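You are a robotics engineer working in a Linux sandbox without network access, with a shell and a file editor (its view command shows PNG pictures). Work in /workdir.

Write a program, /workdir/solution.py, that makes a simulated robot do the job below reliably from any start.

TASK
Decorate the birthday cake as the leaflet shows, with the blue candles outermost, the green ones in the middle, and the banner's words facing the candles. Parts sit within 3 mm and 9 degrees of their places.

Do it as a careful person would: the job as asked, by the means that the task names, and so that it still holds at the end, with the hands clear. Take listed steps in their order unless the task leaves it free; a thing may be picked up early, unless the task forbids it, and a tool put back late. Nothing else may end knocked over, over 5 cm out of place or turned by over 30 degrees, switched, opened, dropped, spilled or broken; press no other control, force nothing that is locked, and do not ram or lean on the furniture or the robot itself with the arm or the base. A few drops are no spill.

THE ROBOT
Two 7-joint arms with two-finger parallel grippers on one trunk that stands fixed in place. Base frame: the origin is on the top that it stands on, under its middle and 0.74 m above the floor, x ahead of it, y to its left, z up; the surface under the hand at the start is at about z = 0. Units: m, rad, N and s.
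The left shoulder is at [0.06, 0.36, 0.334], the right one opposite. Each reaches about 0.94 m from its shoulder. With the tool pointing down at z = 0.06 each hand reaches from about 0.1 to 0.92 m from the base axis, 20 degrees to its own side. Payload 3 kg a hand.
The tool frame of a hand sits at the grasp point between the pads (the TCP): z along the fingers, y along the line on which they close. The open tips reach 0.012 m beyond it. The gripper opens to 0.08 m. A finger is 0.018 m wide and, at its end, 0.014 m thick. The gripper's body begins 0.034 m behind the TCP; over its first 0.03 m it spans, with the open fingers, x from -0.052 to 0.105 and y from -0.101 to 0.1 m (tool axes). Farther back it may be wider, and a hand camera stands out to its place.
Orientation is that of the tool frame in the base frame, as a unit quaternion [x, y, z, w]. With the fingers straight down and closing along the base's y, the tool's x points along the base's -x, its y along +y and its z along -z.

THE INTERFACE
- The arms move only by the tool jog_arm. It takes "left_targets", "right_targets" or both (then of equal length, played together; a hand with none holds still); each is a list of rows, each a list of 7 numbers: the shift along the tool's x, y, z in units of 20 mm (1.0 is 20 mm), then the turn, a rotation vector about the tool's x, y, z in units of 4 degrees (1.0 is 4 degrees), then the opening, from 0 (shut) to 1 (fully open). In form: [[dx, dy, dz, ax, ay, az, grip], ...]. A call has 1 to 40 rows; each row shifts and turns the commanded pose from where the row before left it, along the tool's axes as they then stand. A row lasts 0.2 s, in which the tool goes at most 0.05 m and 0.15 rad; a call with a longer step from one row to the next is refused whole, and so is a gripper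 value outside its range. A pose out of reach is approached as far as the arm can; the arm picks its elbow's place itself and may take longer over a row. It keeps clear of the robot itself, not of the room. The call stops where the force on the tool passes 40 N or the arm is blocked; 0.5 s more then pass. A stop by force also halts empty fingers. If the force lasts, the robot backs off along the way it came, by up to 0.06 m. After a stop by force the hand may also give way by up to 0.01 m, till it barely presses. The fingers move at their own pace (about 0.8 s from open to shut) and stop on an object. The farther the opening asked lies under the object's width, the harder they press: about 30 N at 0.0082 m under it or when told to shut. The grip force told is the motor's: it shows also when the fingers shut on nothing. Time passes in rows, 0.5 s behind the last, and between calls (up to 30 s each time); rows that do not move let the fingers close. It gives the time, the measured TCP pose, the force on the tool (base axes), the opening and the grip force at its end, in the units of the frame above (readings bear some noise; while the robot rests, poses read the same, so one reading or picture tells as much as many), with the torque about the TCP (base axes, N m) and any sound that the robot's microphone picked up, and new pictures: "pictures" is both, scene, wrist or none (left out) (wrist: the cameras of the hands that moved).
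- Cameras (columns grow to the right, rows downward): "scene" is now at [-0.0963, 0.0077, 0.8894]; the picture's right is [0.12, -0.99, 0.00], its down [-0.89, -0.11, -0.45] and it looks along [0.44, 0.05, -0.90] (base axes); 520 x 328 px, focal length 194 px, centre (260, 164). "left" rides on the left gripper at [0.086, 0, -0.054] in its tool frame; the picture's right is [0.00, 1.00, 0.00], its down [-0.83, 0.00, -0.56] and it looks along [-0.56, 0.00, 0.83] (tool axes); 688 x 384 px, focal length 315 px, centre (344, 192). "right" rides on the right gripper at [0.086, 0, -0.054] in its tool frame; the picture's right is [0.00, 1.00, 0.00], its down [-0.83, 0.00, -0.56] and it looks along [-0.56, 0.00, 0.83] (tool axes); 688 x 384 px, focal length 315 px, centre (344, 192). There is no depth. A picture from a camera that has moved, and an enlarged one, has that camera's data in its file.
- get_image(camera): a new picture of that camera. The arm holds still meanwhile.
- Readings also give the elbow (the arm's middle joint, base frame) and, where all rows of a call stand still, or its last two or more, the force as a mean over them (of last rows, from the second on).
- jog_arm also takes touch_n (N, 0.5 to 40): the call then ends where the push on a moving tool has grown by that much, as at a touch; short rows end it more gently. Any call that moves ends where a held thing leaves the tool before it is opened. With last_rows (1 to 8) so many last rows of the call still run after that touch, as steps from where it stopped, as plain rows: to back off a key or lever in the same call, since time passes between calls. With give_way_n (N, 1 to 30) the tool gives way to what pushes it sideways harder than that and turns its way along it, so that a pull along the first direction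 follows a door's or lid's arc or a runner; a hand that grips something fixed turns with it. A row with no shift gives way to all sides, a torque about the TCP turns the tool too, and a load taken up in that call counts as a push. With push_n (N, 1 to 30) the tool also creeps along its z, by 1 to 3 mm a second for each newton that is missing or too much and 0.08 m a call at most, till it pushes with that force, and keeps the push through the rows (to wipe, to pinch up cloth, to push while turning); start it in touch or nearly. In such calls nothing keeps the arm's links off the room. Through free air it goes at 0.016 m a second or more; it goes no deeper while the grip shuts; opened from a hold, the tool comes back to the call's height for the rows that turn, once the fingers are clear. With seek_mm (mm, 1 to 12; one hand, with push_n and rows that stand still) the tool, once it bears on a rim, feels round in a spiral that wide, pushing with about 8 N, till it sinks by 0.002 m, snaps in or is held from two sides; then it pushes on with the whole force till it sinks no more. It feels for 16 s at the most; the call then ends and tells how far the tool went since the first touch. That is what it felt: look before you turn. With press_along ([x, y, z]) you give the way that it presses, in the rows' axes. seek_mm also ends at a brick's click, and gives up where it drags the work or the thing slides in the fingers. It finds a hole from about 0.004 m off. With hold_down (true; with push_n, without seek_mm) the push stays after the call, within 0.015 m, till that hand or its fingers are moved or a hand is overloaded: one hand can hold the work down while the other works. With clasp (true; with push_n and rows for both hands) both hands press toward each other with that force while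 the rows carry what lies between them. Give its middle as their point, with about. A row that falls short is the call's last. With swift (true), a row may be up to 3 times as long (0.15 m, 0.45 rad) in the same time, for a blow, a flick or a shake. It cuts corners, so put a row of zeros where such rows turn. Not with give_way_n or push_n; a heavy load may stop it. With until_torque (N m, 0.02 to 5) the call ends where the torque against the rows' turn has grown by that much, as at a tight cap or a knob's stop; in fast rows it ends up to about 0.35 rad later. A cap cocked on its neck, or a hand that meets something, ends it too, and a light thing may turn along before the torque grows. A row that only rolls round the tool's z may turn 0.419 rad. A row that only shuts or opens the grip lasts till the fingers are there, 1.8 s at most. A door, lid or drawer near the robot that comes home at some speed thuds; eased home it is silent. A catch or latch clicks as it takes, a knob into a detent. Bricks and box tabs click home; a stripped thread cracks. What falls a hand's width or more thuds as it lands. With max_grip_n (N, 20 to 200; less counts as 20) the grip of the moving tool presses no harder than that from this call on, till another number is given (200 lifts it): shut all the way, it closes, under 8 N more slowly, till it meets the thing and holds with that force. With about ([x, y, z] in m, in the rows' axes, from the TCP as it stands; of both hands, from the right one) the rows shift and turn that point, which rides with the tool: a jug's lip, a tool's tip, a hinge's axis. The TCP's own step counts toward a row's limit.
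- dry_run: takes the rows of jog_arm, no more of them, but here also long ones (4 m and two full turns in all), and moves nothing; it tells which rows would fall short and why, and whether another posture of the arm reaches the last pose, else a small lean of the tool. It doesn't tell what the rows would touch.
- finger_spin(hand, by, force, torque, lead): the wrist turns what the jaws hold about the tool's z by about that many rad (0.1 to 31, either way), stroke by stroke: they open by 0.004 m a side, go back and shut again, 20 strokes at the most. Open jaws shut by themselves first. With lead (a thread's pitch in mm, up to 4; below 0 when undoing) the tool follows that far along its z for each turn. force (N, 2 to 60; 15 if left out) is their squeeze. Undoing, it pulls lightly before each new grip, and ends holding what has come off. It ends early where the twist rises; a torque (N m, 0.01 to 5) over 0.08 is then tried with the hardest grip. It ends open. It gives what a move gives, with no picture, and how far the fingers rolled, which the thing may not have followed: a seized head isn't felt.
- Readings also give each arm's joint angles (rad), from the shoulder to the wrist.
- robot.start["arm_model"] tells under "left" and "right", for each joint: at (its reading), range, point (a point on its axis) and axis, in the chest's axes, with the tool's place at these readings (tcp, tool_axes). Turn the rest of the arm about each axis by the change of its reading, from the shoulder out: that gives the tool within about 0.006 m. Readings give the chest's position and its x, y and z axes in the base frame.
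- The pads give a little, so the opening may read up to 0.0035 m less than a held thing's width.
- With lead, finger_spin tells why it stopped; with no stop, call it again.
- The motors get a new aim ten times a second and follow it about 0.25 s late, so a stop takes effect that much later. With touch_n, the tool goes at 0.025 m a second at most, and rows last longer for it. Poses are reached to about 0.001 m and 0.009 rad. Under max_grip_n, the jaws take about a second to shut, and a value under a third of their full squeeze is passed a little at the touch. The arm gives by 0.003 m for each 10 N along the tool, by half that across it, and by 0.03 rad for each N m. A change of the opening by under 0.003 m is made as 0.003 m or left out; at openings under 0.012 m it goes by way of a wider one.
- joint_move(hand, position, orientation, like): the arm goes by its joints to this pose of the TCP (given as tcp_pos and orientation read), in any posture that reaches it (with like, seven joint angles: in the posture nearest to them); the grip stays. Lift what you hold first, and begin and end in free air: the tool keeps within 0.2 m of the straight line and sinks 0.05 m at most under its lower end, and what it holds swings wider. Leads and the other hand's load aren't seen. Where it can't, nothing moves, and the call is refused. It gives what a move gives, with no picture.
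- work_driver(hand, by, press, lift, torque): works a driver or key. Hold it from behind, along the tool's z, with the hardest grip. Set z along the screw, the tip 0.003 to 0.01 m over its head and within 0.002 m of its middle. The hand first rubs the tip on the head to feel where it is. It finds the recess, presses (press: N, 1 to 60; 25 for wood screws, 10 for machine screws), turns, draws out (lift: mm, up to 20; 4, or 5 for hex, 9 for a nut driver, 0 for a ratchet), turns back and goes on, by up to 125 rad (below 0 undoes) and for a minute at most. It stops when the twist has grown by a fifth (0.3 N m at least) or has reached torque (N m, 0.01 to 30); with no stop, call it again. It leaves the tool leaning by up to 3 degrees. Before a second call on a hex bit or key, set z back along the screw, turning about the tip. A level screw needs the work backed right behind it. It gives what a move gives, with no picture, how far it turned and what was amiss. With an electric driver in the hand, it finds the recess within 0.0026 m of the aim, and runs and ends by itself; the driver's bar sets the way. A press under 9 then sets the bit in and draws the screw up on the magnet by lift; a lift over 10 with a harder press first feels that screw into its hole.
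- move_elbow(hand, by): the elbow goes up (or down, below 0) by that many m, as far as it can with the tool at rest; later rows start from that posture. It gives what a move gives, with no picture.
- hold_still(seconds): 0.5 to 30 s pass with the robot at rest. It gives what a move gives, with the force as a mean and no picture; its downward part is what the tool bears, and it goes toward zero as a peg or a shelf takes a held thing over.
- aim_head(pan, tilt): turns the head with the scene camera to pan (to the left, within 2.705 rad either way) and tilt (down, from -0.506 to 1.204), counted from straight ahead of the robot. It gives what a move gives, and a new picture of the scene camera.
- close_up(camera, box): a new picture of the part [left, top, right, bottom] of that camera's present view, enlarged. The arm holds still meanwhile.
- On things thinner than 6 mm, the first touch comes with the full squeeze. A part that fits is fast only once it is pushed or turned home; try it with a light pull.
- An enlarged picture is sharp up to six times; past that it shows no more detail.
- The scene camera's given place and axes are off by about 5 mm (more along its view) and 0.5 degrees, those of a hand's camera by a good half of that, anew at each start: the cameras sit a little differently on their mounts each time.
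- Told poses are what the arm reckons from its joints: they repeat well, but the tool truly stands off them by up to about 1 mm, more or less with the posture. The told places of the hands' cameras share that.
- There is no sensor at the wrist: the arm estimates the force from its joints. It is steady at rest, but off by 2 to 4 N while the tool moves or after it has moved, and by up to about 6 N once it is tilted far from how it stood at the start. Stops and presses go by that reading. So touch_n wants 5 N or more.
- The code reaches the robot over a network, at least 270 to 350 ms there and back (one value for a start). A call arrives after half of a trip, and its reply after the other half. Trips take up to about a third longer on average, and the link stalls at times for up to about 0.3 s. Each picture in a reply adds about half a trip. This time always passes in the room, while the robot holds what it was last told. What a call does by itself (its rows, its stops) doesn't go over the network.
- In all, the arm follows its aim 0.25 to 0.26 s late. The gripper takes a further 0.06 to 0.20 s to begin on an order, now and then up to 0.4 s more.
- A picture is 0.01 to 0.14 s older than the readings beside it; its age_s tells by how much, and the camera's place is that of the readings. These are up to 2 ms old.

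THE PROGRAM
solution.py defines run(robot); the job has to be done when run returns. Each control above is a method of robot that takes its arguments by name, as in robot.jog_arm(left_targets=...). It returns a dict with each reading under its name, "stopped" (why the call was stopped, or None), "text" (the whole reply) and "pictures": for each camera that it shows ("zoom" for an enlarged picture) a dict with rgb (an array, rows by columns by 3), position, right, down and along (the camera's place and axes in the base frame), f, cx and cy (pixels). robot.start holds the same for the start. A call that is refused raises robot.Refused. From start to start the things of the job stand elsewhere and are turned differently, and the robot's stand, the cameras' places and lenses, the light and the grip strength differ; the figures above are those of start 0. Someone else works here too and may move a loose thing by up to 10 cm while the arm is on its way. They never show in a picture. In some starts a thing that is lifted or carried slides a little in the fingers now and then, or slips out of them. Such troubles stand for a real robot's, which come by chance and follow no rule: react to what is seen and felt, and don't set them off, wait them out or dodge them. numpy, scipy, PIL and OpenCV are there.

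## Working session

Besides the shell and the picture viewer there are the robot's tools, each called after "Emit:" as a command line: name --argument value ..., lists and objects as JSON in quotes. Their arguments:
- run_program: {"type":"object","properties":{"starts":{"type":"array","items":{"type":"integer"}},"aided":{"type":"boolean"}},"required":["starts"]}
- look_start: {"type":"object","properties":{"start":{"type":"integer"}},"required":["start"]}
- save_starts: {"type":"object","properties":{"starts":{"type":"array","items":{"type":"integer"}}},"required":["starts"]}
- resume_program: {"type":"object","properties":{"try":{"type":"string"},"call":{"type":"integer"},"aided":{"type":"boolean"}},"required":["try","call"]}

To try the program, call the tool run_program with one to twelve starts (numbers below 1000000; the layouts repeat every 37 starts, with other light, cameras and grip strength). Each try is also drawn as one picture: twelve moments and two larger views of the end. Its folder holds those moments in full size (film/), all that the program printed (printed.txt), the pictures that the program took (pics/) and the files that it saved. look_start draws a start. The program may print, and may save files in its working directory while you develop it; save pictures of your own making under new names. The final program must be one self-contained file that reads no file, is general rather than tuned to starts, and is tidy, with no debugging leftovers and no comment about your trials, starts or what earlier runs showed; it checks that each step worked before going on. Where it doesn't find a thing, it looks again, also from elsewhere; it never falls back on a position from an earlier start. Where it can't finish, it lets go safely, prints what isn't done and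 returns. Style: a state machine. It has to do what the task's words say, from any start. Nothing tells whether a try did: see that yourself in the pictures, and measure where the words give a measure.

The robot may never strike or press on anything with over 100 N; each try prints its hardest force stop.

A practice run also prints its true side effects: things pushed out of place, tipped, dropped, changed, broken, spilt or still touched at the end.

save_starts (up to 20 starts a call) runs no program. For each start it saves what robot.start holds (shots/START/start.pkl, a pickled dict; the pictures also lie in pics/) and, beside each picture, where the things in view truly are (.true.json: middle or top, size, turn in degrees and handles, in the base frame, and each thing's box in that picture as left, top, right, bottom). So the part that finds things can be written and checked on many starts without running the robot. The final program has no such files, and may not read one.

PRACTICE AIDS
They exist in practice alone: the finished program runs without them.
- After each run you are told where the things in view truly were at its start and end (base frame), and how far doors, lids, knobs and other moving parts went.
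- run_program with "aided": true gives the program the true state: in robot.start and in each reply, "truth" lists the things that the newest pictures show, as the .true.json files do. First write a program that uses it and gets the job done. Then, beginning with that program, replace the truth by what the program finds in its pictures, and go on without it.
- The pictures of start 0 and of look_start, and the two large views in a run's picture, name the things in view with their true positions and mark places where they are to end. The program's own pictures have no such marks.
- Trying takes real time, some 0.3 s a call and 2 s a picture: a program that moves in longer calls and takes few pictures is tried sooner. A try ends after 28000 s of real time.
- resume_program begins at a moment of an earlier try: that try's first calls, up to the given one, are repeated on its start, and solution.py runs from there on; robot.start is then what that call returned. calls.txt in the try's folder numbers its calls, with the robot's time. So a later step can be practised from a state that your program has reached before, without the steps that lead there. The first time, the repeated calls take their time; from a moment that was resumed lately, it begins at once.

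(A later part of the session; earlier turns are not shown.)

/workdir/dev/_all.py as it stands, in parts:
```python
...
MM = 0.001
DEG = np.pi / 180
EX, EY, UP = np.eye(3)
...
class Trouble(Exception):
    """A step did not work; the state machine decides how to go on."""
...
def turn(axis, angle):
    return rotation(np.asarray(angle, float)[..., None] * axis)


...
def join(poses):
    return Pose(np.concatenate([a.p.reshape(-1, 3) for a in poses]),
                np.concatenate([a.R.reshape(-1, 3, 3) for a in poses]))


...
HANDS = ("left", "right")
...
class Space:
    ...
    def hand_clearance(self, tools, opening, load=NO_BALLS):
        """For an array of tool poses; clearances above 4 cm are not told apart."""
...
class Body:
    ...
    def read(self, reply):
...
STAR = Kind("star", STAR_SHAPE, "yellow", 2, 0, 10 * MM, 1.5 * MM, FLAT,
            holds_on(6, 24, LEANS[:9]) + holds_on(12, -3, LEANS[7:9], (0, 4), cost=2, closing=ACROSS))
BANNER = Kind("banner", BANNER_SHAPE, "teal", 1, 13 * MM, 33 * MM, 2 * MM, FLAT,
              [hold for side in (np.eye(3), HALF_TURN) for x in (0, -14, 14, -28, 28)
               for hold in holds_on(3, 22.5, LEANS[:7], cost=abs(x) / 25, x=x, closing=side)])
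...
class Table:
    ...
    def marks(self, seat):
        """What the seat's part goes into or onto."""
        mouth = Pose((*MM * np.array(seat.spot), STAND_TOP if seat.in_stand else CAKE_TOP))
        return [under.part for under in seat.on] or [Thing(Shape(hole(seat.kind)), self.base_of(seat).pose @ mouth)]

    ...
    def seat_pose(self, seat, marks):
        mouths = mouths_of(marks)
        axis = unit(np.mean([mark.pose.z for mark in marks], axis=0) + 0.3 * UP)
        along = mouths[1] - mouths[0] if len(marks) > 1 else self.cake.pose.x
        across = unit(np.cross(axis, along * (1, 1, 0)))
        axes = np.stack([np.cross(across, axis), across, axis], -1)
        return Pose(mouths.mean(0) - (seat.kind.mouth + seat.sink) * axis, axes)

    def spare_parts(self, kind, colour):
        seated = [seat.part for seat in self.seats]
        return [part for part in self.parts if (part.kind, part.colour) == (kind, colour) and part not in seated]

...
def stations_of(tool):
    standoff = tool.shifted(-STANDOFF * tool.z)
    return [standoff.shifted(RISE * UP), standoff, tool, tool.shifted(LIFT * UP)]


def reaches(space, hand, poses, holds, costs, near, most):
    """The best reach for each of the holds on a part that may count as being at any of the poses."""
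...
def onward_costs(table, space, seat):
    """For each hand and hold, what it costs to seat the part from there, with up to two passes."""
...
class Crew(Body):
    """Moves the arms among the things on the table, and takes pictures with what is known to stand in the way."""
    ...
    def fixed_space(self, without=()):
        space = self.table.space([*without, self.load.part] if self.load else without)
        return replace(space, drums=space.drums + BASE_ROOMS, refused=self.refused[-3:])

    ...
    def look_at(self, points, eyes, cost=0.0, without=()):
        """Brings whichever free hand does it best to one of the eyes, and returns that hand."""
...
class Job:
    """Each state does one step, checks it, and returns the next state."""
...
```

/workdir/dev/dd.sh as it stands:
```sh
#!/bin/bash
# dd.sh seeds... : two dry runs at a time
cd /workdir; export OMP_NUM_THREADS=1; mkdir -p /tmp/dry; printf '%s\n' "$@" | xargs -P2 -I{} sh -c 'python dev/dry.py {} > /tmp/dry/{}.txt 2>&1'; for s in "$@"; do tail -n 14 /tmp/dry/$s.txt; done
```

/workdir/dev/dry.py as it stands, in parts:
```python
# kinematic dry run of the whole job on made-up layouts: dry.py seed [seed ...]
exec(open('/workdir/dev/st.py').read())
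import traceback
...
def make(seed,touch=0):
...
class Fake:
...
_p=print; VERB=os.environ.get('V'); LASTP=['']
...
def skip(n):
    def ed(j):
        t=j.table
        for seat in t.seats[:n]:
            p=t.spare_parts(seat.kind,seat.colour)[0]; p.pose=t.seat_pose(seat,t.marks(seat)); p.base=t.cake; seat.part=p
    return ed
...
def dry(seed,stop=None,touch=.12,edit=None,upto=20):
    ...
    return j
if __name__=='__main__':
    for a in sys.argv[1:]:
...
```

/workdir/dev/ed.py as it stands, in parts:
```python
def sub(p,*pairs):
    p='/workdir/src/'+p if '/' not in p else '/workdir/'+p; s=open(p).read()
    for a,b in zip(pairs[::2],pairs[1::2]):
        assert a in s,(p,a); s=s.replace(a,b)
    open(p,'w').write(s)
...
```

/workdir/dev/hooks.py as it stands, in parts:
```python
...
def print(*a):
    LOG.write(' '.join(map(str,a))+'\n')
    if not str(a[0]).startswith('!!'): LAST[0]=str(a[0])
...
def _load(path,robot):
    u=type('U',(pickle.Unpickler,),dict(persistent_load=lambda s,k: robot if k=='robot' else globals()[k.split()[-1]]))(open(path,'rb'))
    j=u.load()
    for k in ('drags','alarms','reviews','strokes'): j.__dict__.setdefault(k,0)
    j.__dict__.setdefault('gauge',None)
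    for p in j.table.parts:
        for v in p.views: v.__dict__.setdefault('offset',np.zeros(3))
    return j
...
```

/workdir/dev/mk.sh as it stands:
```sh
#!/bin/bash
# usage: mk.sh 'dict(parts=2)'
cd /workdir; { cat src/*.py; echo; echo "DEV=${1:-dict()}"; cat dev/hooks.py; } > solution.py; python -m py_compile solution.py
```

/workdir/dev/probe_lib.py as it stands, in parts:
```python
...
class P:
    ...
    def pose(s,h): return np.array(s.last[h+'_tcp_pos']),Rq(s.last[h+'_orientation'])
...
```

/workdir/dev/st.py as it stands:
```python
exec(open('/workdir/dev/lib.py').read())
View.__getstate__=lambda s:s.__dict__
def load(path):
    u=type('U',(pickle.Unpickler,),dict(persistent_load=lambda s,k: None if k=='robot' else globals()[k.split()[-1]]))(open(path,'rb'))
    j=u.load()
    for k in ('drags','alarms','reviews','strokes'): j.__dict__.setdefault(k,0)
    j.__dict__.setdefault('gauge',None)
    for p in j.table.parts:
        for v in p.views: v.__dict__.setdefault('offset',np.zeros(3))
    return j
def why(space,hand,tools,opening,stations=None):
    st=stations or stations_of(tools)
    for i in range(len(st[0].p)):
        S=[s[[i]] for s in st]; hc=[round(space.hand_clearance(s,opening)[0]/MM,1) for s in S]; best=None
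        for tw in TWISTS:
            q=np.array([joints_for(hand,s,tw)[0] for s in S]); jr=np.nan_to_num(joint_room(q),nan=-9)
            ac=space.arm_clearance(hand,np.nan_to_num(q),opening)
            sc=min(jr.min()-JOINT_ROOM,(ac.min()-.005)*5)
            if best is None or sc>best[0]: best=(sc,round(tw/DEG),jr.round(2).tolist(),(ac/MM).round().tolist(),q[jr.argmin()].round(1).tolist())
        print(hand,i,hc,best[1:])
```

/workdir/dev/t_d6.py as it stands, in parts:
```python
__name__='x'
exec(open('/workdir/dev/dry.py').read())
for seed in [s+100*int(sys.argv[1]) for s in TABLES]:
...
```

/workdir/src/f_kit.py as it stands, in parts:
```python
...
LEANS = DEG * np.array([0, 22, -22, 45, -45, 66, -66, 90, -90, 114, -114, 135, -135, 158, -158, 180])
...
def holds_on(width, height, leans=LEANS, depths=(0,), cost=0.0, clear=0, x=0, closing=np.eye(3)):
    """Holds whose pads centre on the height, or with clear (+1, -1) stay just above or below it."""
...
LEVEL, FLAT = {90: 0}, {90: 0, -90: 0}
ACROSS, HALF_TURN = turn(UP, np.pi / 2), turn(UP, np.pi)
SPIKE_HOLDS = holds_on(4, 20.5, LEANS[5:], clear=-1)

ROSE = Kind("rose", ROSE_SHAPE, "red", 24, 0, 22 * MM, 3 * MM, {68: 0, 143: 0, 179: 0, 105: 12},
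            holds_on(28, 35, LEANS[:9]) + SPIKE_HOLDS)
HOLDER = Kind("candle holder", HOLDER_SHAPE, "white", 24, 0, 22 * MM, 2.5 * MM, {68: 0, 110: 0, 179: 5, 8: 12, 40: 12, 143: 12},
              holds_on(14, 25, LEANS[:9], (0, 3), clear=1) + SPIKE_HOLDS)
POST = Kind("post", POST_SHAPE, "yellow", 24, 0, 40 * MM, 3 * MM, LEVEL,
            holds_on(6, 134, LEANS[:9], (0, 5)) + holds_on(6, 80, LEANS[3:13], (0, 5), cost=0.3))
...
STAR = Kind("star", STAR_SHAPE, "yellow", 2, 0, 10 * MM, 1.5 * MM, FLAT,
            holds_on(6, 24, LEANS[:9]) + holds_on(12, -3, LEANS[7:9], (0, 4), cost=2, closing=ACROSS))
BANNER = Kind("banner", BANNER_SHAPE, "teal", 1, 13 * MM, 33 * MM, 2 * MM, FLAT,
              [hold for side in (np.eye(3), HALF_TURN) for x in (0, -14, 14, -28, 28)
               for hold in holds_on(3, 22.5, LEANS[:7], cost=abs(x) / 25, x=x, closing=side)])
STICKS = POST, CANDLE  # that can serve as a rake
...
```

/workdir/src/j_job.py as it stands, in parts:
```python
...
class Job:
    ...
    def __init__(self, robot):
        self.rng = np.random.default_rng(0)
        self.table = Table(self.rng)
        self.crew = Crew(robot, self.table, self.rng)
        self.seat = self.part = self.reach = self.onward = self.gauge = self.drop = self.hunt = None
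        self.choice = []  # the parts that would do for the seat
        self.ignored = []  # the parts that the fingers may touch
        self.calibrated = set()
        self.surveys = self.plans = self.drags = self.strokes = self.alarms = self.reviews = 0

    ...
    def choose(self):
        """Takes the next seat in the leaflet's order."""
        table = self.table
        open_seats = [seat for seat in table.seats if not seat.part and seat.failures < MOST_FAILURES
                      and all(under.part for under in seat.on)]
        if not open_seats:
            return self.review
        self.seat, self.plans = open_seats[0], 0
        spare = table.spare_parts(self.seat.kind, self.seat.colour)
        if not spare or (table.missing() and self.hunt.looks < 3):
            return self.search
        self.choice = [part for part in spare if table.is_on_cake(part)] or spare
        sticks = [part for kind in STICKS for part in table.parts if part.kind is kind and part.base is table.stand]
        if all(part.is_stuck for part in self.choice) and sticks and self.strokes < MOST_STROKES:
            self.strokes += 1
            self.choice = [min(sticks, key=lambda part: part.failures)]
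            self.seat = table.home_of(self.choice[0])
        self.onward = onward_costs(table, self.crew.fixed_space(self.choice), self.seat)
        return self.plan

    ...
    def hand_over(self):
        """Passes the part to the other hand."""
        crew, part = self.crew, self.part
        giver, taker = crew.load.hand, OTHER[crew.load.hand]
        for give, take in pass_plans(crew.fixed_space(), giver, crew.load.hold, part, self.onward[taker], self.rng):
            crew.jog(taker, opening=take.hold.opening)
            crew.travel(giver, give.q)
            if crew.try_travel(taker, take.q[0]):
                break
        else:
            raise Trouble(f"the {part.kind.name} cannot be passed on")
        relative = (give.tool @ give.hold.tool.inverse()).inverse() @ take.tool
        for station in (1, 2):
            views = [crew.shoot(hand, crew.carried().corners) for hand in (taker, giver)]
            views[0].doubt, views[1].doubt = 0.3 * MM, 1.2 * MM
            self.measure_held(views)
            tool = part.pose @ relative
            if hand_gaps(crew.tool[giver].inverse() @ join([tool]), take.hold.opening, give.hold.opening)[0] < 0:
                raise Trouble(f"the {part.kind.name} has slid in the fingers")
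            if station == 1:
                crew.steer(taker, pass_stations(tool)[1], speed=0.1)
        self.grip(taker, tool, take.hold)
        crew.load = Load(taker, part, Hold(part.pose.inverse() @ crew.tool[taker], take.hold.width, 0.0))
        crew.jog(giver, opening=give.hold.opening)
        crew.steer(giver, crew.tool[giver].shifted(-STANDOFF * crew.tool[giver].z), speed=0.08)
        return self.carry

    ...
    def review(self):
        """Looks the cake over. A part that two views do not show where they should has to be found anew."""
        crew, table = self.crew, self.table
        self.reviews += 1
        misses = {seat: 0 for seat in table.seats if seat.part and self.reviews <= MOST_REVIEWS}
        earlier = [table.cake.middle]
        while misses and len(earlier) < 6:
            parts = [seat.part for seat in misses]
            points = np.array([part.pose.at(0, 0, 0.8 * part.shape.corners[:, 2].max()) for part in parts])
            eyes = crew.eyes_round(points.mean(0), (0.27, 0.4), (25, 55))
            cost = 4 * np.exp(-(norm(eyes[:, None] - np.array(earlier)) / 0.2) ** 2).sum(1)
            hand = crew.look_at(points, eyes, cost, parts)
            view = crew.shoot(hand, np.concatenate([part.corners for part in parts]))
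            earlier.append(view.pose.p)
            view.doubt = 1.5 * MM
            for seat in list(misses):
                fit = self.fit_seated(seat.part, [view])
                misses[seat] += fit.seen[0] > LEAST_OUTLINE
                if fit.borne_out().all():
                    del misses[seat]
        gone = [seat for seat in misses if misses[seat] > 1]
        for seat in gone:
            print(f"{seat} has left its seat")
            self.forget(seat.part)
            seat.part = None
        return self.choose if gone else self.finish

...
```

```bash
cd /workdir; cat > /tmp/a.py <<'E'
exec(open('/workdir/dev/st.py').read())
j=load('/workdir/runs/017_start5/states/0227_choose.pkl'); t=j.table
print('stand',t.stand.pose.p,t.stand.pose.yaw/DEG,'cake',t.cake.pose.p,t.cake.pose.yaw/DEG,'walls',t.back_wall,t.right_wall)
b=[p for p in t.parts if p.kind is BANNER][0]; print(b.pose.p,b.pose.yaw/DEG)
for x in t.boards: print(x.pose.p)
seat=t.seats[5]
j.crew.robot=None
sp=j.crew.fixed_space([b])
on=onward_costs(t,sp,seat)
H=BANNER.holds
print(len(H))
for hand in HANDS:
    print(hand,on[hand].round(1))
for hand in HANDS:
    r=reaches(sp,hand,b.pose@BANNER.spins,H,np.zeros(len(H)),None,10)
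    print(hand,[(H.index(x.hold),round(x.cost,1)) for x in r])
for i,h in enumerate(H):
    if abs(h.tool.p[0])<.012 or 1:
        tl=join([b.pose@h.tool]); print(i,(h.tool.p/MM).round(),h.tool.z.round(2),h.tool.x.round(1),[round(sp.hand_clearance(s,h.opening)[0]/MM,1) for s in stations_of(tl)])
E
python /tmp/a.py; ls runs/017_start5/
```

```text
stand [ 0.2514 -0.5252  0.    ] -96.486303749007 cake [ 0.3063 -0.2496  0.    ] 96.80398820327571 walls 0.7360000000000001 -0.8220000000000003
[ 0.2773 -0.5281  0.024 ] -96.486303749007
[0.357  0.0564 0.0001]
[0.4499 0.3901 0.    ]
42
left [ 1.5  2.3  1.2  inf  2.7  3.3  1.8  inf  1.4  2.7  1.9 12.7  6.4  3.3  3.4  2.7  5.2  2.9  3.4  inf 13.3  2.   2.4  2.1  5.   2.7  2.8  2.8  inf  6.5  2.4  3.   2.7
 12.7  4.3  4.2  inf  5.2  2.9  3.3  3.4 13.3]
right [ inf  inf  inf  inf  inf  inf  inf  inf  inf  inf  inf  8.8 10.1  inf  inf  inf  9.2  inf  inf  inf  9.3  inf  inf  inf  1.1  inf  inf  inf  inf  2.9  inf  inf  inf
  8.8  inf  inf  inf  9.2  inf  inf  inf  9.3]
left []
right [(32, np.float64(0.6)), (9, np.float64(0.6)), (1, np.float64(0.8)), (23, np.float64(0.8)), (17, np.float64(1.5)), (38, np.float64(1.5)), (5, np.float64(2.2)), (27, np.float64(2.2))]
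0 [ 0.  0. 26.] [ 0.  0. -1.] [-1.  0.  0.] [np.float64(40.0), np.float64(24.3), np.float64(4.5), np.float64(40.0)]
1 [ 1.  0. 26.] [-0.37  0.   -0.93] [-0.9  0.   0.4] [np.float64(40.0), np.float64(23.9), np.float64(3.6), np.float64(40.0)]
2 [-1.  0. 26.] [ 0.37  0.   -0.93] [-0.9  0.  -0.4] [np.float64(40.0), np.float64(23.9), np.float64(3.6), np.float64(40.0)]
3 [-2.  0. 25.] [ 0.71  0.   -0.71] [-0.7  0.  -0.7] [np.float64(21.6), np.float64(5.0), np.float64(-2.9), np.float64(40.0)]
4 [-14.   0.  26.] [ 0.  0. -1.] [-1.  0.  0.] [np.float64(40.0), np.float64(25.8), np.float64(4.5), np.float64(40.0)]
5 [-13.   0.  26.] [-0.37  0.   -0.93] [-0.9  0.   0.4] [np.float64(40.0), np.float64(22.0), np.float64(0.8), np.float64(40.0)]
6 [-15.   0.  26.] [ 0.37  0.   -0.93] [-0.9  0.  -0.4] [np.float64(40.0), np.float64(23.9), np.float64(5.8), np.float64(40.0)]
7 [-16.   0.  25.] [ 0.71  0.   -0.71] [-0.7  0.  -0.7] [np.float64(11.7), np.float64(-8.9), np.float64(-11.5), np.float64(33.1)]
8 [14.  0. 26.] [ 0.  0. -1.] [-1.  0.  0.] [np.float64(40.0), np.float64(25.0), np.float64(4.5), np.float64(40.0)]
9 [15.  0. 26.] [-0.37  0.   -0.93] [-0.9  0.   0.4] [np.float64(40.0), np.float64(23.9), np.float64(5.8), np.float64(40.0)]
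10 [13.  0. 26.] [ 0.37  0.   -0.93] [-0.9  0.  -0.4] [np.float64(40.0), np.float64(22.7), np.float64(1.9), np.float64(40.0)]
11 [16.  0. 25.] [-0.71  0.   -0.71] [-0.7  0.   0.7] [np.float64(40.0), np.float64(13.2), np.float64(-11.2), np.float64(40.0)]
12 [12.  0. 25.] [ 0.71  0.   -0.71] [-0.7  0.  -0.7] [np.float64(31.5), np.float64(14.5), np.float64(-8.0), np.float64(40.0)]
13 [-28.   0.  26.] [ 0.  0. -1.] [-1.  0.  0.] [np.float64(40.0), np.float64(26.6), np.float64(5.8), np.float64(40.0)]
14 [-27.   0.  26.] [-0.37  0.   -0.93] [-0.9  0.   0.4] [np.float64(40.0), np.float64(23.0), np.float64(-4.4), np.float64(40.0)]
15 [-29.   0.  26.] [ 0.37  0.   -0.93] [-0.9  0.  -0.4] [np.float64(33.0), np.float64(14.9), np.float64(-4.8), np.float64(40.0)]
16 [-30.   0.  25.] [ 0.71  0.   -0.71] [-0.7  0.  -0.7] [np.float64(1.8), np.float64(-18.4), np.float64(-10.1), np.float64(23.0)]
17 [28.  0. 26.] [ 0.  0. -1.] [-1.  0.  0.] [np.float64(40.0), np.float64(26.6), np.float64(5.8), np.float64(40.0)]
18 [29.  0. 26.] [-0.37  0.   -0.93] [-0.9  0.   0.4] [np.float64(40.0), np.float64(23.9), np.float64(-2.8), np.float64(40.0)]
19 [27.  0. 26.] [ 0.37  0.   -0.93] [-0.9  0.  -0.4] [np.float64(40.0), np.float64(22.0), np.float64(-3.3), np.float64(40.0)]
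20 [30.  0. 25.] [-0.71  0.   -0.71] [-0.7  0.   0.7] [np.float64(40.0), np.float64(18.7), np.float64(-10.8), np.float64(40.0)]
21 [ 0.  0. 26.] [ 0.  0. -1.] [ 1. -0.  0.] [np.float64(40.0), np.float64(24.3), np.float64(4.5), np.float64(40.0)]
22 [-1.  0. 26.] [ 0.37 -0.   -0.93] [ 0.9 -0.   0.4] [np.float64(40.0), np.float64(23.9), np.float64(3.6), np.float64(40.0)]
23 [ 1. -0. 26.] [-0.37  0.   -0.93] [ 0.9 -0.  -0.4] [np.float64(40.0), np.float64(23.9), np.float64(3.6), np.float64(40.0)]
24 [ 2. -0. 25.] [-0.71  0.   -0.71] [ 0.7 -0.  -0.7] [np.float64(40.0), np.float64(14.6), np.float64(-3.6), np.float64(40.0)]
25 [-14.   0.  26.] [ 0.  0. -1.] [ 1. -0.  0.] [np.float64(40.0), np.float64(25.8), np.float64(4.5), np.float64(40.0)]
26 [-15.   0.  26.] [ 0.37 -0.   -0.93] [ 0.9 -0.   0.4] [np.float64(40.0), np.float64(23.9), np.float64(5.8), np.float64(40.0)]
27 [-13.  -0.  26.] [-0.37  0.   -0.93] [ 0.9 -0.  -0.4] [np.float64(40.0), np.float64(22.0), np.float64(0.8), np.float64(40.0)]
28 [-16.   0.  25.] [ 0.71 -0.   -0.71] [ 0.7 -0.   0.7] [np.float64(20.4), np.float64(2.5), np.float64(-11.5), np.float64(40.0)]
29 [-12.  -0.  25.] [-0.71  0.   -0.71] [ 0.7 -0.  -0.7] [np.float64(40.0), np.float64(14.3), np.float64(-8.0), np.float64(40.0)]
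30 [14.  0. 26.] [ 0.  0. -1.] [ 1. -0.  0.] [np.float64(40.0), np.float64(25.0), np.float64(4.5), np.float64(40.0)]
31 [13.  0. 26.] [ 0.37 -0.   -0.93] [ 0.9 -0.   0.4] [np.float64(40.0), np.float64(22.7), np.float64(1.9), np.float64(40.0)]
32 [15. -0. 26.] [-0.37  0.   -0.93] [ 0.9 -0.  -0.4] [np.float64(40.0), np.float64(23.9), np.float64(5.8), np.float64(40.0)]
33 [16. -0. 25.] [-0.71  0.   -0.71] [ 0.7 -0.  -0.7] [np.float64(40.0), np.float64(13.2), np.float64(-11.2), np.float64(40.0)]
34 [-28.   0.  26.] [ 0.  0. -1.] [ 1. -0.  0.] [np.float64(40.0), np.float64(26.6), np.float64(5.8), np.float64(40.0)]
35 [-29.   0.  26.] [ 0.37 -0.   -0.93] [ 0.9 -0.   0.4] [np.float64(40.0), np.float64(23.1), np.float64(-4.8), np.float64(40.0)]
36 [-27.  -0.  26.] [-0.37  0.   -0.93] [ 0.9 -0.  -0.4] [np.float64(40.0), np.float64(23.0), np.float64(-4.4), np.float64(40.0)]
37 [-30.   0.  25.] [ 0.71 -0.   -0.71] [ 0.7 -0.   0.7] [np.float64(10.5), np.float64(-7.4), np.float64(-10.1), np.float64(32.2)]
38 [28.  0. 26.] [ 0.  0. -1.] [ 1. -0.  0.] [np.float64(40.0), np.float64(26.6), np.float64(5.8), np.float64(40.0)]
39 [27.  0. 26.] [ 0.37 -0.   -0.93] [ 0.9 -0.   0.4] [np.float64(40.0), np.float64(22.0), np.float64(-3.3), np.float64(40.0)]
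40 [29. -0. 26.] [-0.37  0.   -0.93] [ 0.9 -0.  -0.4] [np.float64(40.0), np.float64(23.9), np.float64(-2.8), np.float64(40.0)]
41 [30. -0. 25.] [-0.71  0.   -0.71] [ 0.7 -0.  -0.7] [np.float64(40.0), np.float64(18.7), np.float64(-10.8), np.float64(40.0)]
calls.txt
film
film.png
fits
log.txt
pics
printed.txt
solution.py
states
```

```bash
cd /workdir; cat dev/ed.py; python - <<'E'
exec(open('/workdir/dev/ed.py').read())
sub('f_kit.py','''              [hold for side in (np.eye(3), HALF_TURN) for x in (0, -14, 14, -28, 28)
               for hold in holds_on(3, 22.5, LEANS[:7], cost=abs(x) / 25, x=x, closing=side)])''','''              CARD_HOLDS + SLEEVE_HOLDS)''',
'''SPIKE_HOLDS = holds_on(4, 20.5, LEANS[5:], clear=-1)
''','''SPIKE_HOLDS = holds_on(4, 20.5, LEANS[5:], clear=-1)
CARD_HOLDS = [hold for side in (np.eye(3), HALF_TURN) for x in (0, -14, 14, -28, 28)
              for hold in holds_on(3, 22.5, DEG * np.array([0, 22, -22, 33, -33, 45, -45]), cost=abs(x) / 25, x=x,
                                   closing=side)]
SLEEVE_HOLDS = [hold for side in (np.eye(3), HALF_TURN) for x in (-60, 60)
                for hold in holds_on(14, 19, LEANS[3:9], cost=1.5, x=x, closing=side)]
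''')
E
cat > /tmp/a.py <<'E'
exec(open('/workdir/dev/dry.py').read().split("if __name__")[0])
H=BANNER.holds; _p(len(H))
for lay in (0,1,2,3,4,5,6,8,9,11,13,17,18,19):
  out=[]
  for var in range(4):
    s,t=make(lay+100*var); j=J[0]=Job(Fake()); j.table=j.crew.table=t; skip(5)(j)
    b=[p for p in t.parts if p.kind is BANNER][0]; sp=j.crew.fixed_space([b]); on=onward_costs(t,sp,t.seats[5])
    r=[x for hand in HANDS for x in reaches(sp,hand,b.pose@BANNER.spins,H,on[hand]+[h.cost for h in H],None,3)]
    r.sort(key=lambda x:x.cost)
    out.append((r[0].hand[0],round(r[0].cost,1),round(on[r[0].hand][H.index(r[0].hold)],1),round(r[0].hold.width/MM),len(r)) if r else None)
  _p(lay,t.cake.pose.p[:2].round(2),t.stand.pose.p[:2].round(2),[' '.join(map(str,o)) if o else o for o in out],flush=True)
E
python /tmp/a.py
```

```text
def sub(p,*pairs):
    p='/workdir/src/'+p if '/' not in p else '/workdir/'+p; s=open(p).read()
    for a,b in zip(pairs[::2],pairs[1::2]):
        assert a in s,(p,a); s=s.replace(a,b)
    open(p,'w').write(s)
def between(p,a,b,new):
    p='/workdir/src/'+p if '/' not in p else '/workdir/'+p; s=open(p).read()
    i=s.index(a); j=s.index(b,i) if b else len(s); open(p,'w').write(s[:i]+new+s[j:])
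72
0 [0.35 0.04] [ 0.31 -0.26] ['l 0.8 0.5 3 6', 'l 0.8 0.5 3 8', 'l 1.2 0.9 3 6', 'l 0.8 0.5 3 6']
1 [ 0.32 -0.05] [ 0.33 -0.31] ['l 0.9 0.1 3 6', 'l 0.8 0.5 3 6', 'l 0.8 0.5 3 6', 'l 0.8 0.5 3 6']
2 [ 0.29 -0.04] [ 0.37 -0.32] ['l 0.5 0.1 3 8', 'l 0.8 0.5 3 8', 'l 0.6 0.3 3 8', 'l 0.7 0.4 3 10']
3 [0.3  0.11] [ 0.38 -0.25] ['l 1.0 0.2 3 8', 'l 0.8 0.5 3 8', 'l 0.8 0.5 3 8', 'l 1.4 1.1 3 8']
4 [ 0.26 -0.26] [ 0.28 -0.54] ['r 2.1 1.5 3 3', 'r 9.7 9.1 3 3', 'r 9.1 8.0 3 3', 'r 7.0 6.5 3 3']
5 [ 0.31 -0.25] [ 0.25 -0.53] ['r 3.6 1.6 3 3', 'r 11.3 8.7 3 2', 'r 2.5 1.7 3 3', 'r 1.9 1.1 3 3']
6 [ 0.36 -0.34] [ 0.22 -0.6 ] ['r 1.7 1.2 3 3', 'r 1.5 1.0 3 3', 'r 7.6 6.4 3 3', 'r 2.5 1.3 3 3']
8 [ 0.34 -0.16] [ 0.35 -0.42] ['r 1.6 0.6 3 3', 'l 0.6 0.3 3 6', 'l 1.7 0.8 3 6', 'r 2.0 1.0 3 3']
9 [0.35 0.06] [ 0.34 -0.19] ['l 0.8 0.5 3 6', 'l 0.8 0.5 3 6', 'l 1.1 0.9 3 6', 'l 0.8 0.5 3 6']
11 [ 0.39 -0.06] [ 0.42 -0.32] ['l 0.8 0.5 3 6', 'l 0.7 0.2 3 6', 'l 0.9 0.2 3 6', 'l 0.8 0.5 3 6']
13 [ 0.37 -0.1 ] [ 0.32 -0.4 ] ['l 2.0 0.2 3 7', 'l 1.4 0.3 3 7', 'l 1.4 0.2 3 6', 'l 1.6 0.1 3 6']
17 [ 0.36 -0.04] [ 0.33 -0.34] ['l 0.7 0.1 3 6', 'l 0.6 0.1 3 6', 'l 0.8 0.5 3 6', 'l 0.5 0.1 3 7']
18 [ 0.36 -0.31] [ 0.25 -0.62] ['r 1.5 0.7 3 6', 'r 1.5 1.0 3 6', 'r 3.5 3.0 3 6', 'r 1.3 0.0 3 6']
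19 [ 0.26 -0.15] [ 0.38 -0.43] ['l 1.8 0.7 3 8', 'r 1.8 1.1 3 8', 'r 1.5 1.1 3 8', 'r 1.9 1.4 3 8']
```

```bash
cd /workdir; time dev/dd.sh 104:3:8 204:3:8 304:3:8 105:3:8 206:3:8 4:14:20 105:14:20 206:14:20
```

```text
seed 104 lay 4 yaw 90 done 6 cpu 94 passes 30 moves 97 {'choose': 11, 'carry': 22, 'hand_over': 41}
    T 3 star(-60, 48):hand_over:the star has slid in the fingers
    T 5 star(-60, 48):hand_over:the star cannot be passed on
    T 1 star(-60, 48):put_down:there is no free place on the table
    N 2 poor view register align banner  [  0. 126. 229. 126.] right 3 -48 (0, 48)
    N 2 jog clearance approach star  -1.4
    N 1 jog clearance hand_over star  -12.7
    N 1 dragged star  0
seed 204 lay 4 yaw -180 done 8 cpu 63 passes 15 moves 56 {'choose': 11, 'carry': 20, 'hand_over': 10, 'put_down': 9}
    T 7 star(60, 48):hand_over:the star cannot be passed on
    T 1 star(60, 48):put_down:there is no free place on the table
    N 2 jog clearance approach star  -1.4
    N 1 dragged star  0
seed 304 lay 4 yaw -90 done 8 cpu 67 passes 1 moves 37 {'choose': 10, 'carry': 23, 'align': 10, 'hand_over': 12}
    N 1 poor view fit_seated check post  [134.   6. 190.] right 6 24.1 (-60, 48)
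    N 1 jog clearance insert banner  -1.1
    N 2 jog clearance approach star  -1.4
seed 105 lay 5 yaw -173 done 8 cpu 54 passes 6 moves 54 {'choose': 10, 'carry': 22, 'hand_over': 14}
    N 2 jog clearance approach star  -1.4
seed 206 lay 6 yaw 92 done 8 cpu 74 passes 8 moves 61 {'choose': 10, 'carry': 34, 'align': 12, 'hand_over': 15}
    N 1 poor view register align post  [16.  7. 18. 18.] right 6 23.1 (60, 48)
    N 2 jog clearance approach star  -1.4
seed 4 lay 4 yaw 0 done 20 cpu 49 passes 0 moves 42 {'choose': 32}
    T 3 candle(68.6, -18.4):review:no camera gets a view
    N 2 poor view fit_seated check candle  [130.  34. 120.] right 8 46.1 (-18.4, -68.6)
seed 105 lay 5 yaw -173 done 20 cpu 110 passes 0 moves 52 {'choose': 33, 'approach': 15, 'align': 28, 'check': 29}
    N 2 poor view fit_seated check candle  [ 34. 120.  84.] right 8 45.1 (18.4, -68.6)
seed 206 lay 6 yaw 92 done 20 cpu 55 passes 0 moves 43 {'choose': 34, 'align': 11}
    T 3 candle(68.6, -18.4):review:no camera gets a view
    N 1 jog out of range approach  -0.04
real	5m13.666s
user	9m21.429s
sys	0m11.053s
```

```bash
cd /workdir; (V=1 timeout 250 python dev/dry.py 104:6:8 > /tmp/v1.txt 2>&1 &) ; V=1 timeout 250 python dev/dry.py 4:19:20 > /tmp/v2.txt 2>&1; tail -20 /tmp/v2.txt; sleep 30; head -50 /tmp/v1.txt
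```

```text
choose None 
plan the blue candle at (68.6, -18.4) mm 
approach the blue candle at (68.6, -18.4) mm ('right', 8, 45, np.float64(1.0))
carry the blue candle at (68.6, -18.4) mm 
align the blue candle at (68.6, -18.4) mm ('right', 8, 49, np.float64(0.3))
insert the blue candle at (68.6, -18.4) mm 
check the blue candle at (68.6, -18.4) mm 
choose the blue candle at (68.6, -18.4) mm 
review the blue candle at (68.6, -18.4) mm 
finish the blue candle at (68.6, -18.4) mm 
seed 4 lay 4 yaw 0 done 20 cpu 10 passes 0 moves 9 {}
```

```bash
cd /workdir; cat > /tmp/a.py <<'E'
exec(open('/workdir/dev/dry.py').read().split("if __name__")[0])
H=STAR.holds; _p([(round(h.width/MM),h.tool.z.round(1).tolist()) for h in H])
for seed in (104,204,105,206,4,304):
  for k in (6,7):
    s,t=make(seed); j=J[0]=Job(Fake()); j.table=j.crew.table=t; skip(k)(j); seat=t.seats[k]
    B=t.spare_parts(STAR,STAR.colour); sp=j.crew.fixed_space(B); on=onward_costs(t,sp,seat)
    _p(seed,t.seat_pose(seat,t.marks(seat)).p.round(3))
    for hand in HANDS:
        pick=[{H.index(x.hold) for x in reaches(j.crew.fixed_space([b]),hand,b.pose@STAR.spins,H,np.zeros(len(H)),None,20)} for b in B]
        _p('  ',hand,on[hand].round(1),pick)
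E
python /tmp/a.py
```

```text
[(6, [0.0, 0.0, -1.0]), (6, [-0.4, 0.0, -0.9]), (6, [0.4, 0.0, -0.9]), (6, [-0.7, 0.0, -0.7]), (6, [0.7, 0.0, -0.7]), (6, [-0.9, 0.0, -0.4]), (6, [0.9, 0.0, -0.4]), (6, [-1.0, 0.0, -0.0]), (6, [1.0, 0.0, -0.0]), (12, [-0.0, -1.0, -0.0]), (12, [-0.0, -1.0, -0.0]), (12, [0.0, 1.0, -0.0]), (12, [0.0, 1.0, -0.0])]
104 [ 0.213 -0.32   0.187]
   left [inf inf inf inf inf inf inf inf inf 8.3 8.9 8.3 8.9] [set(), set()]
   right [11.3 11.3 11.3 11.3 11.3  3.3 11.3 11.3 11.3  inf  inf  inf  inf] [{0, 1, 2}, {0, 1, 2}]
104 [ 0.213 -0.2    0.187]
   left [0.8 8.8 1.3 4.8 3.8 8.8 8.8 8.8 8.8 5.4 6.  5.4 6. ] [set()]
   right [8.4 1.4 1.  1.3 0.4 1.7 0.7 1.8 0.8 5.8 6.4 5.8 6.4] [{0, 1, 2}]
204 [ 0.321 -0.307  0.187]
   left [0.1 0.5 0.1 8.1 8.1 8.1 8.1 8.1 8.1 5.2 5.8 5.2 5.8] [set(), set()]
   right [8.2 0.6 0.2 1.2 0.2 1.5 0.5 8.2 8.2 5.1 5.7 5.1 5.7] [{0, 1, 2}, {0, 1, 2}]
204 [ 0.201 -0.308  0.187]
   left [10.5 10.5 10.5  2.5 10.5 10.5 10.5 10.5 10.5  6.7  7.3  6.7  7.3] [set()]
   right [9.7 9.7 9.7 1.7 9.7 9.7 9.7 9.7 9.7 7.5 8.1 7.5 8.1] [{0, 1, 2}]
105 [ 0.372 -0.29   0.187]
   left [0.1 0.5 0.1 8.1 8.1 8.1 8.1 8.1 8.1 5.1 5.7 5.1 5.7] [set(), set()]
   right [0.5 0.5 0.1 1.3 0.3 1.9 0.9 8.1 8.1 5.1 5.7 5.1 5.7] [{0, 1, 2}, {0}]
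105 [ 0.253 -0.304  0.187]
   left [1.  1.3 9.  1.3 9.  9.  9.  9.  9.  6.3 6.9 6.3 6.9] [set()]
   right [9.3 1.6 9.3 1.3 9.3 9.3 9.3 9.3 9.3 6.  6.6 6.  6.6] [{0}]
206 [ 0.318 -0.402  0.187]
   left [8.9 1.3 0.9 3.  8.9 8.9 8.9 8.9 8.9 5.5 6.1 5.5 6.1] [set(), set()]
   right [8.5 8.5 8.5 1.5 0.5 1.5 0.5 1.9 0.9 5.9 6.5 5.9 6.5] [{0, 1, 2}, {0}]
206 [ 0.314 -0.282  0.187]
   left [0.8 1.3 0.9 2.3 1.3 8.8 8.8 8.8 8.8 5.8 6.4 5.8 6.4] [set()]
   right [8.8 1.2 1.2 1.4 0.8 1.5 0.9 2.  1.1 5.8 6.4 5.8 6.4] [{0}]
4 [ 0.201 -0.212  0.187]
   left [1.  1.2 0.8 1.3 8.8 2.5 8.8 8.8 8.8 6.4 7.  6.4 7. ] [set(), set()]
   right [9.4 9.4 9.4 1.4 9.4 2.5 9.4 9.4 9.4 5.8 6.4 5.8 6.4] [{0, 1, 2}, {0, 1, 2}]
4 [ 0.321 -0.211  0.187]
   left [0.1 0.5 0.1 1.3 0.3 1.5 0.5 8.1 8.1 5.1 5.7 5.1 5.7] [set()]
   right [0.7 0.5 0.1 1.3 0.3 1.5 0.5 8.1 8.1 5.1 5.7 5.1 5.7] [{0, 1, 2}]
304 [ 0.309 -0.199  0.187]
   left [0.1 0.7 0.3 2.1 1.1 8.1 8.1 2.9 1.9 5.6 6.2 5.6 6.2] [set(), set()]
   right [0.8 0.6 0.6 1.3 0.6 1.6 0.8 1.8 0.9 5.1 5.7 5.1 5.7] [{0, 1, 2}, {0, 1, 2}]
304 [ 0.309 -0.319  0.187]
   left [0.8 1.3 8.8 2.9 8.8 8.8 8.8 8.8 8.8 6.  6.6 6.  6.6] [set()]
   right [9.  1.7 9.  1.6 9.  2.  1.  2.  1.  5.8 6.4 5.8 6.4] [{0, 1, 2}]
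```

```bash
cd /workdir; grep -h -i "slip\|slid\|SOUND" runs/*/log.txt | sort | uniq -c | sort -rn | head -20; grep -l "slipped" runs/*/log.txt; ls runs | wc -l; tail -30 /tmp/v1.txt | cut -c1-150
```

```text
      2     SOUND ['heard: crash']
      1 the rose has slid in the fingers
      1 !! TROUBLE the rose has slipped out of the fingers
runs/012_start3/log.txt
50
recover the yellow star at (-60, 48) mm 
put_down the yellow star at (-60, 48) mm 
    dragged star 0
choose the yellow star at (-60, 48) mm 
plan the yellow star at (-60, 48) mm 
approach the yellow star at (-60, 48) mm ('right', 6, 22, np.float64(11.8))
carry the yellow star at (-60, 48) mm 
hand_over the yellow star at (-60, 48) mm 
carry the yellow star at (-60, 48) mm 
hand_over the yellow star at (-60, 48) mm 
carry the yellow star at (-60, 48) mm 
hand_over the yellow star at (-60, 48) mm 
carry the yellow star at (-60, 48) mm 
hand_over the yellow star at (-60, 48) mm 
carry the yellow star at (-60, 48) mm 
hand_over the yellow star at (-60, 48) mm 
carry the yellow star at (-60, 48) mm 
hand_over the yellow star at (-60, 48) mm 
carry the yellow star at (-60, 48) mm 
hand_over the yellow star at (-60, 48) mm 
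    jog out of range hand_over -1.0
carry the yellow star at (-60, 48) mm 
hand_over the yellow star at (-60, 48) mm 
!! the star cannot be passed on
seed 104 lay 4 yaw 90 done 6 cpu 44 passes 28 moves 70 {'hand_over': 35}
    T 2 star(-60, 48):hand_over:the star has slid in the fingers
    T 7 star(-60, 48):hand_over:the star cannot be passed on
    N 2 jog clearance approach star  -1.4
    N 2 dragged star  0
    N 1 jog out of range hand_over  -1.0
```

```bash
cd /workdir; grep -n -B12 -A3 "slipped" runs/012_start3/log.txt | cut -c1-200 | head -50; grep -l "crash" runs/*/log.txt; grep -n -B14 "slid in" runs/*/log.txt | cut -c1-220 | head -30
```

```text
111-    [75] move right [253.5 316.1 127. ] dq=0.05 open=38.2 
112-    [76] jog right n=1 d=[0. 0. 0.] g=16.0 open=15.1 F=[1.2 0.5 0. ] 
113-  fit#30 refit_board board q=0.98 sup=[0.98] seen=[122] strain=0.6 d=[ 0.4  1.2 -0.1] rot=0.2 at=[357.4 354.4  14.9] tilt=0.0
114-  fit#31 measure_part rose q=0.84 sup=[0.91, 0.78] seen=[93, 108] strain=0.6 d=[ 0.  -0.   0.3] rot=2.3 at=[227.7 314.6  20.2] tilt=140.0
115-    [79] jog right n=2 d=[13.8 -5.9 46. ] g=16.0 open=15.1 F=[-0.2 -0.5  2.4] 
116-  fit#32 measure_part rose q=0.86 sup=[0.92, 0.89, 0.78] seen=[93, 99, 108] strain=0.4 d=[0.3 0.1 0.1] rot=0.4 at=[227.8 314.7  20.2] tilt=140.3
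117-    [81] jog right n=11 d=[ 0.2  0.6 50.4] g=16.0 open=15.1 F=[ 2.8 -0.5  2.4] 
118-    [82] jog right n=1 d=[0. 0. 0.] g=0.0 open=3.4 F=[2.6 0.2 0.8] 
119-    [83] jog right n=8 d=[-23.6   9.2 -75.9] g=0.0 open=0.0 F=[ 0.1 -0.2 -2. ] stopped in row 8 (right hand): the held thing left the tool; the commanded pose is now the measured one
120-== carry call=83 t=166 real=298 cpu=55 pics=41 seat=the red rose at (-34, 8) mm
121-  fit#33 measure_held rose q=0.04 sup=[0.04] seen=[36] strain=0.3 d=[-0.   0.2  0.3] rot=0.7 at=[227.9 315.4 101. ] tilt=140.8
122-  fit#34 measure_held rose q=0.03 sup=[0.03] seen=[42] strain=0.6 d=[0.2 0.3 3. ] rot=3.8 at=[228.1 315.5 103.8] tilt=144.4
123:!! TROUBLE the rose has slipped out of the fingers
124-== recover call=84 t=166 real=300 cpu=55 pics=42 seat=the red rose at (-34, 8) mm
125-== survey call=84 t=166 real=300 cpu=55 pics=42 seat=the red rose at (-34, 8) mm
126-    [85] move right [454.   84.5 216.3] dq=0.00 open=0.0 
runs/017_start6/log.txt
runs/013_start6/log.txt-165-    [128] jog left n=1 d=[0. 0. 0.] g=0.0 open=3.2 F=[-2.4  0.3 -0.6] 
runs/013_start6/log.txt-166-    [129] jog left n=8 d=[ 18.8 -10.2 -77.1] g=0.0 open=3.2 F=[-0.9  1.8 -1.7] 
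runs/013_start6/log.txt-167-== carry call=129 t=254 real=649 cpu=92 pics=64 seat=the red rose at (34, 8) mm
runs/013_start6/log.txt-168-  fit#49 measure_held rose q=0.84 sup=[0.84] seen=[59] strain=1.4 d=[0.7 1.8 0.8] rot=3.3 at=[182.  -18.2 101.5] tilt=140.5
runs/013_start6/log.txt-169-== hand_over call=130 t=254 real=651 cpu=93 pics=65 seat=the red rose at (34, 8) mm
runs/013_start6/log.txt-170-    [131] jog right n=1 d=[0. 0. 0.] g=38.0 open=38.5 F=[ 0.4  0.4 -4.5] 
runs/013_start6/log.txt-171-    [132] move right [ 428.1 -559.7  479.1] dq=0.04 open=38.5 
runs/013_start6/log.txt-172-    REFUSED joint_move it found no way there; nothing moved [0.431, 0.089, 0.442, 2.642, -0.227, -0.246, -2.273] from {'left': [1.309, 0.127, -0.021, 2.531, -0.087, 0.747, -0.649], 'right': [-
runs/013_start6/log.txt-173-    [133] move left [279.6 -70.6 144. ] dq=0.10 open=3.2 
runs/013_start6/log.txt-174-    REFUSED joint_move it found no way there; nothing moved [0.431, 0.089, 0.442, 2.642, -0.227, -0.246, -2.273] from {'left': [0.969, 0.106, 0.117, 2.587, -0.127, 0.25, -1.482], 'right': [-0.
runs/013_start6/log.txt-175-    [134] move left [330.2 -76.6 175.7] dq=0.11 open=3.2 
runs/013_start6/log.txt-176-    [135] move left [376.3 -70.4 216.5] dq=0.16 open=3.2 
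runs/013_start6/log.txt-177-    [136] move right [ 424.6 -157.3  206.6] dq=0.01 open=38.5 
runs/013_start6/log.txt-178-  fit#50 measure_held rose q=0.84 sup=[0.82, 0.87] seen=[85, 60] strain=1.9 d=[-0.3 -0.8 -0.7] rot=5.9 at=[385.  -78.7 208.2] tilt=119.7
runs/013_start6/log.txt:179:the rose has slid in the fingers
```

```bash
cd /workdir; python - <<'E'
exec(open('/workdir/dev/ed.py').read())
sub('f_kit.py','holds_on(12, -3, LEANS[7:9], (0, 4), cost=2, closing=ACROSS))','holds_on(12, 12, LEANS[5:], cost=1, clear=-1))',
 'ACROSS, HALF_TURN = turn(UP, np.pi / 2), turn(UP, np.pi)','HALF_TURN = turn(UP, np.pi)')
sub('j_job.py','''        crew, part = self.crew, self.part
        giver, taker''','''        crew, part = self.crew, self.part
        self.passes += 1
        if self.passes % 5 == 0:
            raise Trouble(f"no hand finds a hold that brings the {part.kind.name} to its seat")
        giver, taker''','self.seat, self.plans = open_seats[0], 0','self.seat, self.plans, self.passes = open_seats[0], 0, 0',
'self.surveys = self.plans = self.drags','self.surveys = self.plans = self.passes = self.drags')
E
sed -i "s/('drags','alarms','reviews','strokes')/('drags','alarms','reviews','strokes','passes')/" dev/st.py dev/hooks.py
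time dev/dd.sh 104:6:8 204:6:8 105:6:8 206:6:8 4:6:8 304:6:8
```

```text
seed 104 lay 4 yaw 90 done 8 cpu 10 passes 2 moves 20 {}
    N 2 jog clearance approach star  -1.4
seed 204 lay 4 yaw -180 done 8 cpu 9 passes 2 moves 18 {}
    N 2 jog clearance approach star  -1.4
seed 105 lay 5 yaw -173 done 8 cpu 10 passes 2 moves 17 {}
    N 2 jog clearance approach star  -1.4
seed 206 lay 6 yaw 92 done 8 cpu 15 passes 4 moves 24 {'hand_over': 10}
    N 2 jog clearance approach star  -1.4
seed 4 lay 4 yaw 0 done 8 cpu 12 passes 2 moves 18 {}
    N 2 jog clearance approach star  -1.4
seed 304 lay 4 yaw -90 done 8 cpu 11 passes 0 moves 14 {}
    N 2 jog clearance approach star  -1.4
real	0m38.675s
user	1m8.773s
sys	0m3.199s
```

```bash
cd /workdir; cat > /tmp/a.py <<'E'
exec(open('/workdir/dev/dry.py').read().split("if __name__")[0])
_la=Crew.look_at
def la(s,points,eyes,cost=0.,without=()):
    _p('look',len(points),points[:3].round(3).tolist(),[p.kind.name for p in without][:6])
    return _la(s,points,eyes,cost,without)
Crew.look_at=la
def print(*a): LASTP[0]=str(a[0]); _p('   ',*a)
for seed in (4,206,104,0,100): dry(seed,edit=skip(19))
E
python /tmp/a.py
```

```text
    the blue candle at (68.6, -18.4) mm is in place
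look 20 [[0.261, -0.274, 0.098], [0.227, -0.252, 0.098], [0.295, -0.252, 0.098]] ['rose', 'rose', 'rose', 'post', 'post', 'banner']
seed 4 lay 4 yaw 0 done 20 cpu 12 passes 0 moves 9 {}
    the blue candle at (68.6, -18.4) mm is in place
look 20 [[0.378, -0.34, 0.098], [0.357, -0.375, 0.098], [0.355, -0.307, 0.098]] ['rose', 'rose', 'rose', 'post', 'post', 'banner']
look 1 [[0.385, -0.408, 0.095]] ['candle holder']
    no camera gets a view
look 20 [[0.378, -0.34, 0.098], [0.357, -0.375, 0.098], [0.355, -0.307, 0.098]] ['rose', 'rose', 'rose', 'post', 'post', 'banner']
look 1 [[0.385, -0.408, 0.095]] ['candle holder']
    no camera gets a view
look 20 [[0.378, -0.34, 0.098], [0.357, -0.375, 0.098], [0.355, -0.307, 0.098]] ['rose', 'rose', 'rose', 'post', 'post', 'banner']
look 1 [[0.416, -0.389, 0.095]] ['candle holder']
    no camera gets a view
seed 206 lay 6 yaw 92 done 20 cpu 13 passes 0 moves 11 {}
    T 3 candle(68.6, -18.4):review:no camera gets a view
    the blue candle at (68.6, -18.4) mm is in place
look 20 [[0.275, -0.26, 0.098], [0.253, -0.294, 0.098], [0.253, -0.226, 0.098]] ['rose', 'rose', 'rose', 'post', 'post', 'banner']
look 1 [[0.279, -0.191, 0.095]] ['candle holder']
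    no camera gets a view
look 20 [[0.275, -0.26, 0.098], [0.253, -0.294, 0.098], [0.253, -0.226, 0.098]] ['rose', 'rose', 'rose', 'post', 'post', 'banner']
look 1 [[0.279, -0.191, 0.095]] ['candle holder']
    no camera gets a view
look 20 [[0.275, -0.26, 0.098], [0.253, -0.294, 0.098], [0.253, -0.226, 0.098]] ['rose', 'rose', 'rose', 'post', 'post', 'banner']
look 1 [[0.279, -0.191, 0.095]] ['candle holder']
    no camera gets a view
seed 104 lay 4 yaw 90 done 20 cpu 13 passes 0 moves 9 {}
    T 3 candle(68.6, -18.4):review:no camera gets a view
    the blue candle at (68.6, -18.4) mm is in place
look 20 [[0.338, 0.042, 0.098], [0.36, 0.076, 0.098], [0.359, 0.008, 0.098]] ['rose', 'rose', 'rose', 'post', 'post', 'banner']
look 3 [[0.338, 0.042, 0.098], [0.36, 0.076, 0.098], [0.359, 0.008, 0.098]] ['rose', 'rose', 'rose']
seed 0 lay 0 yaw -91 done 20 cpu 11 passes 0 moves 11 {}
    the blue candle at (68.6, -18.4) mm is in place
look 20 [[0.351, 0.028, 0.098], [0.318, 0.05, 0.098], [0.386, 0.049, 0.098]] ['rose', 'rose', 'rose', 'post', 'post', 'banner']
look 1 [[0.332, -0.026, 0.095]] ['candle holder']
    no camera gets a view
look 20 [[0.351, 0.028, 0.098], [0.318, 0.05, 0.098], [0.386, 0.049, 0.098]] ['rose', 'rose', 'rose', 'post', 'post', 'banner']
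look 2 [[0.301, -0.007, 0.095], [0.332, -0.026, 0.095]] ['candle holder', 'candle holder']
    no camera gets a view
look 20 [[0.351, 0.028, 0.098], [0.318, 0.05, 0.098], [0.386, 0.049, 0.098]] ['rose', 'rose', 'rose', 'post', 'post', 'banner']
look 1 [[0.332, -0.026, 0.095]] ['candle holder']
    no camera gets a view
seed 100 lay 0 yaw -1 done 20 cpu 16 passes 0 moves 11 {}
    T 3 candle(68.6, -18.4):review:no camera gets a view
```

```bash
cd /workdir; python - <<'E'
exec(open('/workdir/dev/ed.py').read())
sub('j_job.py','''            hand = crew.look_at(points, eyes, cost, parts)
''','''            stacked = [seat.part for seat in table.seats if any(under in misses for under in seat.on)]
            hand = crew.look_at(points, eyes, cost, parts + stacked)
''')
E
python /tmp/a.py 2>&1 | cut -c1-100 | grep -v "in place"; dev/mk.sh 'dict(troubles=12)'
```

```text
look 20 [[0.261, -0.274, 0.098], [0.227, -0.252, 0.098], [0.295, -0.252, 0.098]] ['rose', 'rose', 'r
seed 4 lay 4 yaw 0 done 20 cpu 13 passes 0 moves 9 {}
look 20 [[0.378, -0.34, 0.098], [0.357, -0.375, 0.098], [0.355, -0.307, 0.098]] ['rose', 'rose', 'ro
look 1 [[0.385, -0.408, 0.095]] ['candle holder', 'candle']
seed 206 lay 6 yaw 92 done 20 cpu 12 passes 0 moves 10 {}
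look 20 [[0.275, -0.26, 0.098], [0.253, -0.294, 0.098], [0.253, -0.226, 0.098]] ['rose', 'rose', 'ro
look 1 [[0.279, -0.191, 0.095]] ['candle holder', 'candle']
seed 104 lay 4 yaw 90 done 20 cpu 13 passes 0 moves 10 {}
look 20 [[0.338, 0.042, 0.098], [0.36, 0.076, 0.098], [0.359, 0.008, 0.098]] ['rose', 'rose', 'rose'
look 3 [[0.338, 0.042, 0.098], [0.36, 0.076, 0.098], [0.359, 0.008, 0.098]] ['rose', 'rose', 'rose']
seed 0 lay 0 yaw -91 done 20 cpu 16 passes 0 moves 11 {'choose': 9}
look 20 [[0.351, 0.028, 0.098], [0.318, 0.05, 0.098], [0.386, 0.049, 0.098]] ['rose', 'rose', 'rose'
look 1 [[0.332, -0.026, 0.095]] ['candle holder', 'candle']
seed 100 lay 0 yaw -1 done 20 cpu 21 passes 0 moves 9 {'choose': 8, 'align': 9}
```

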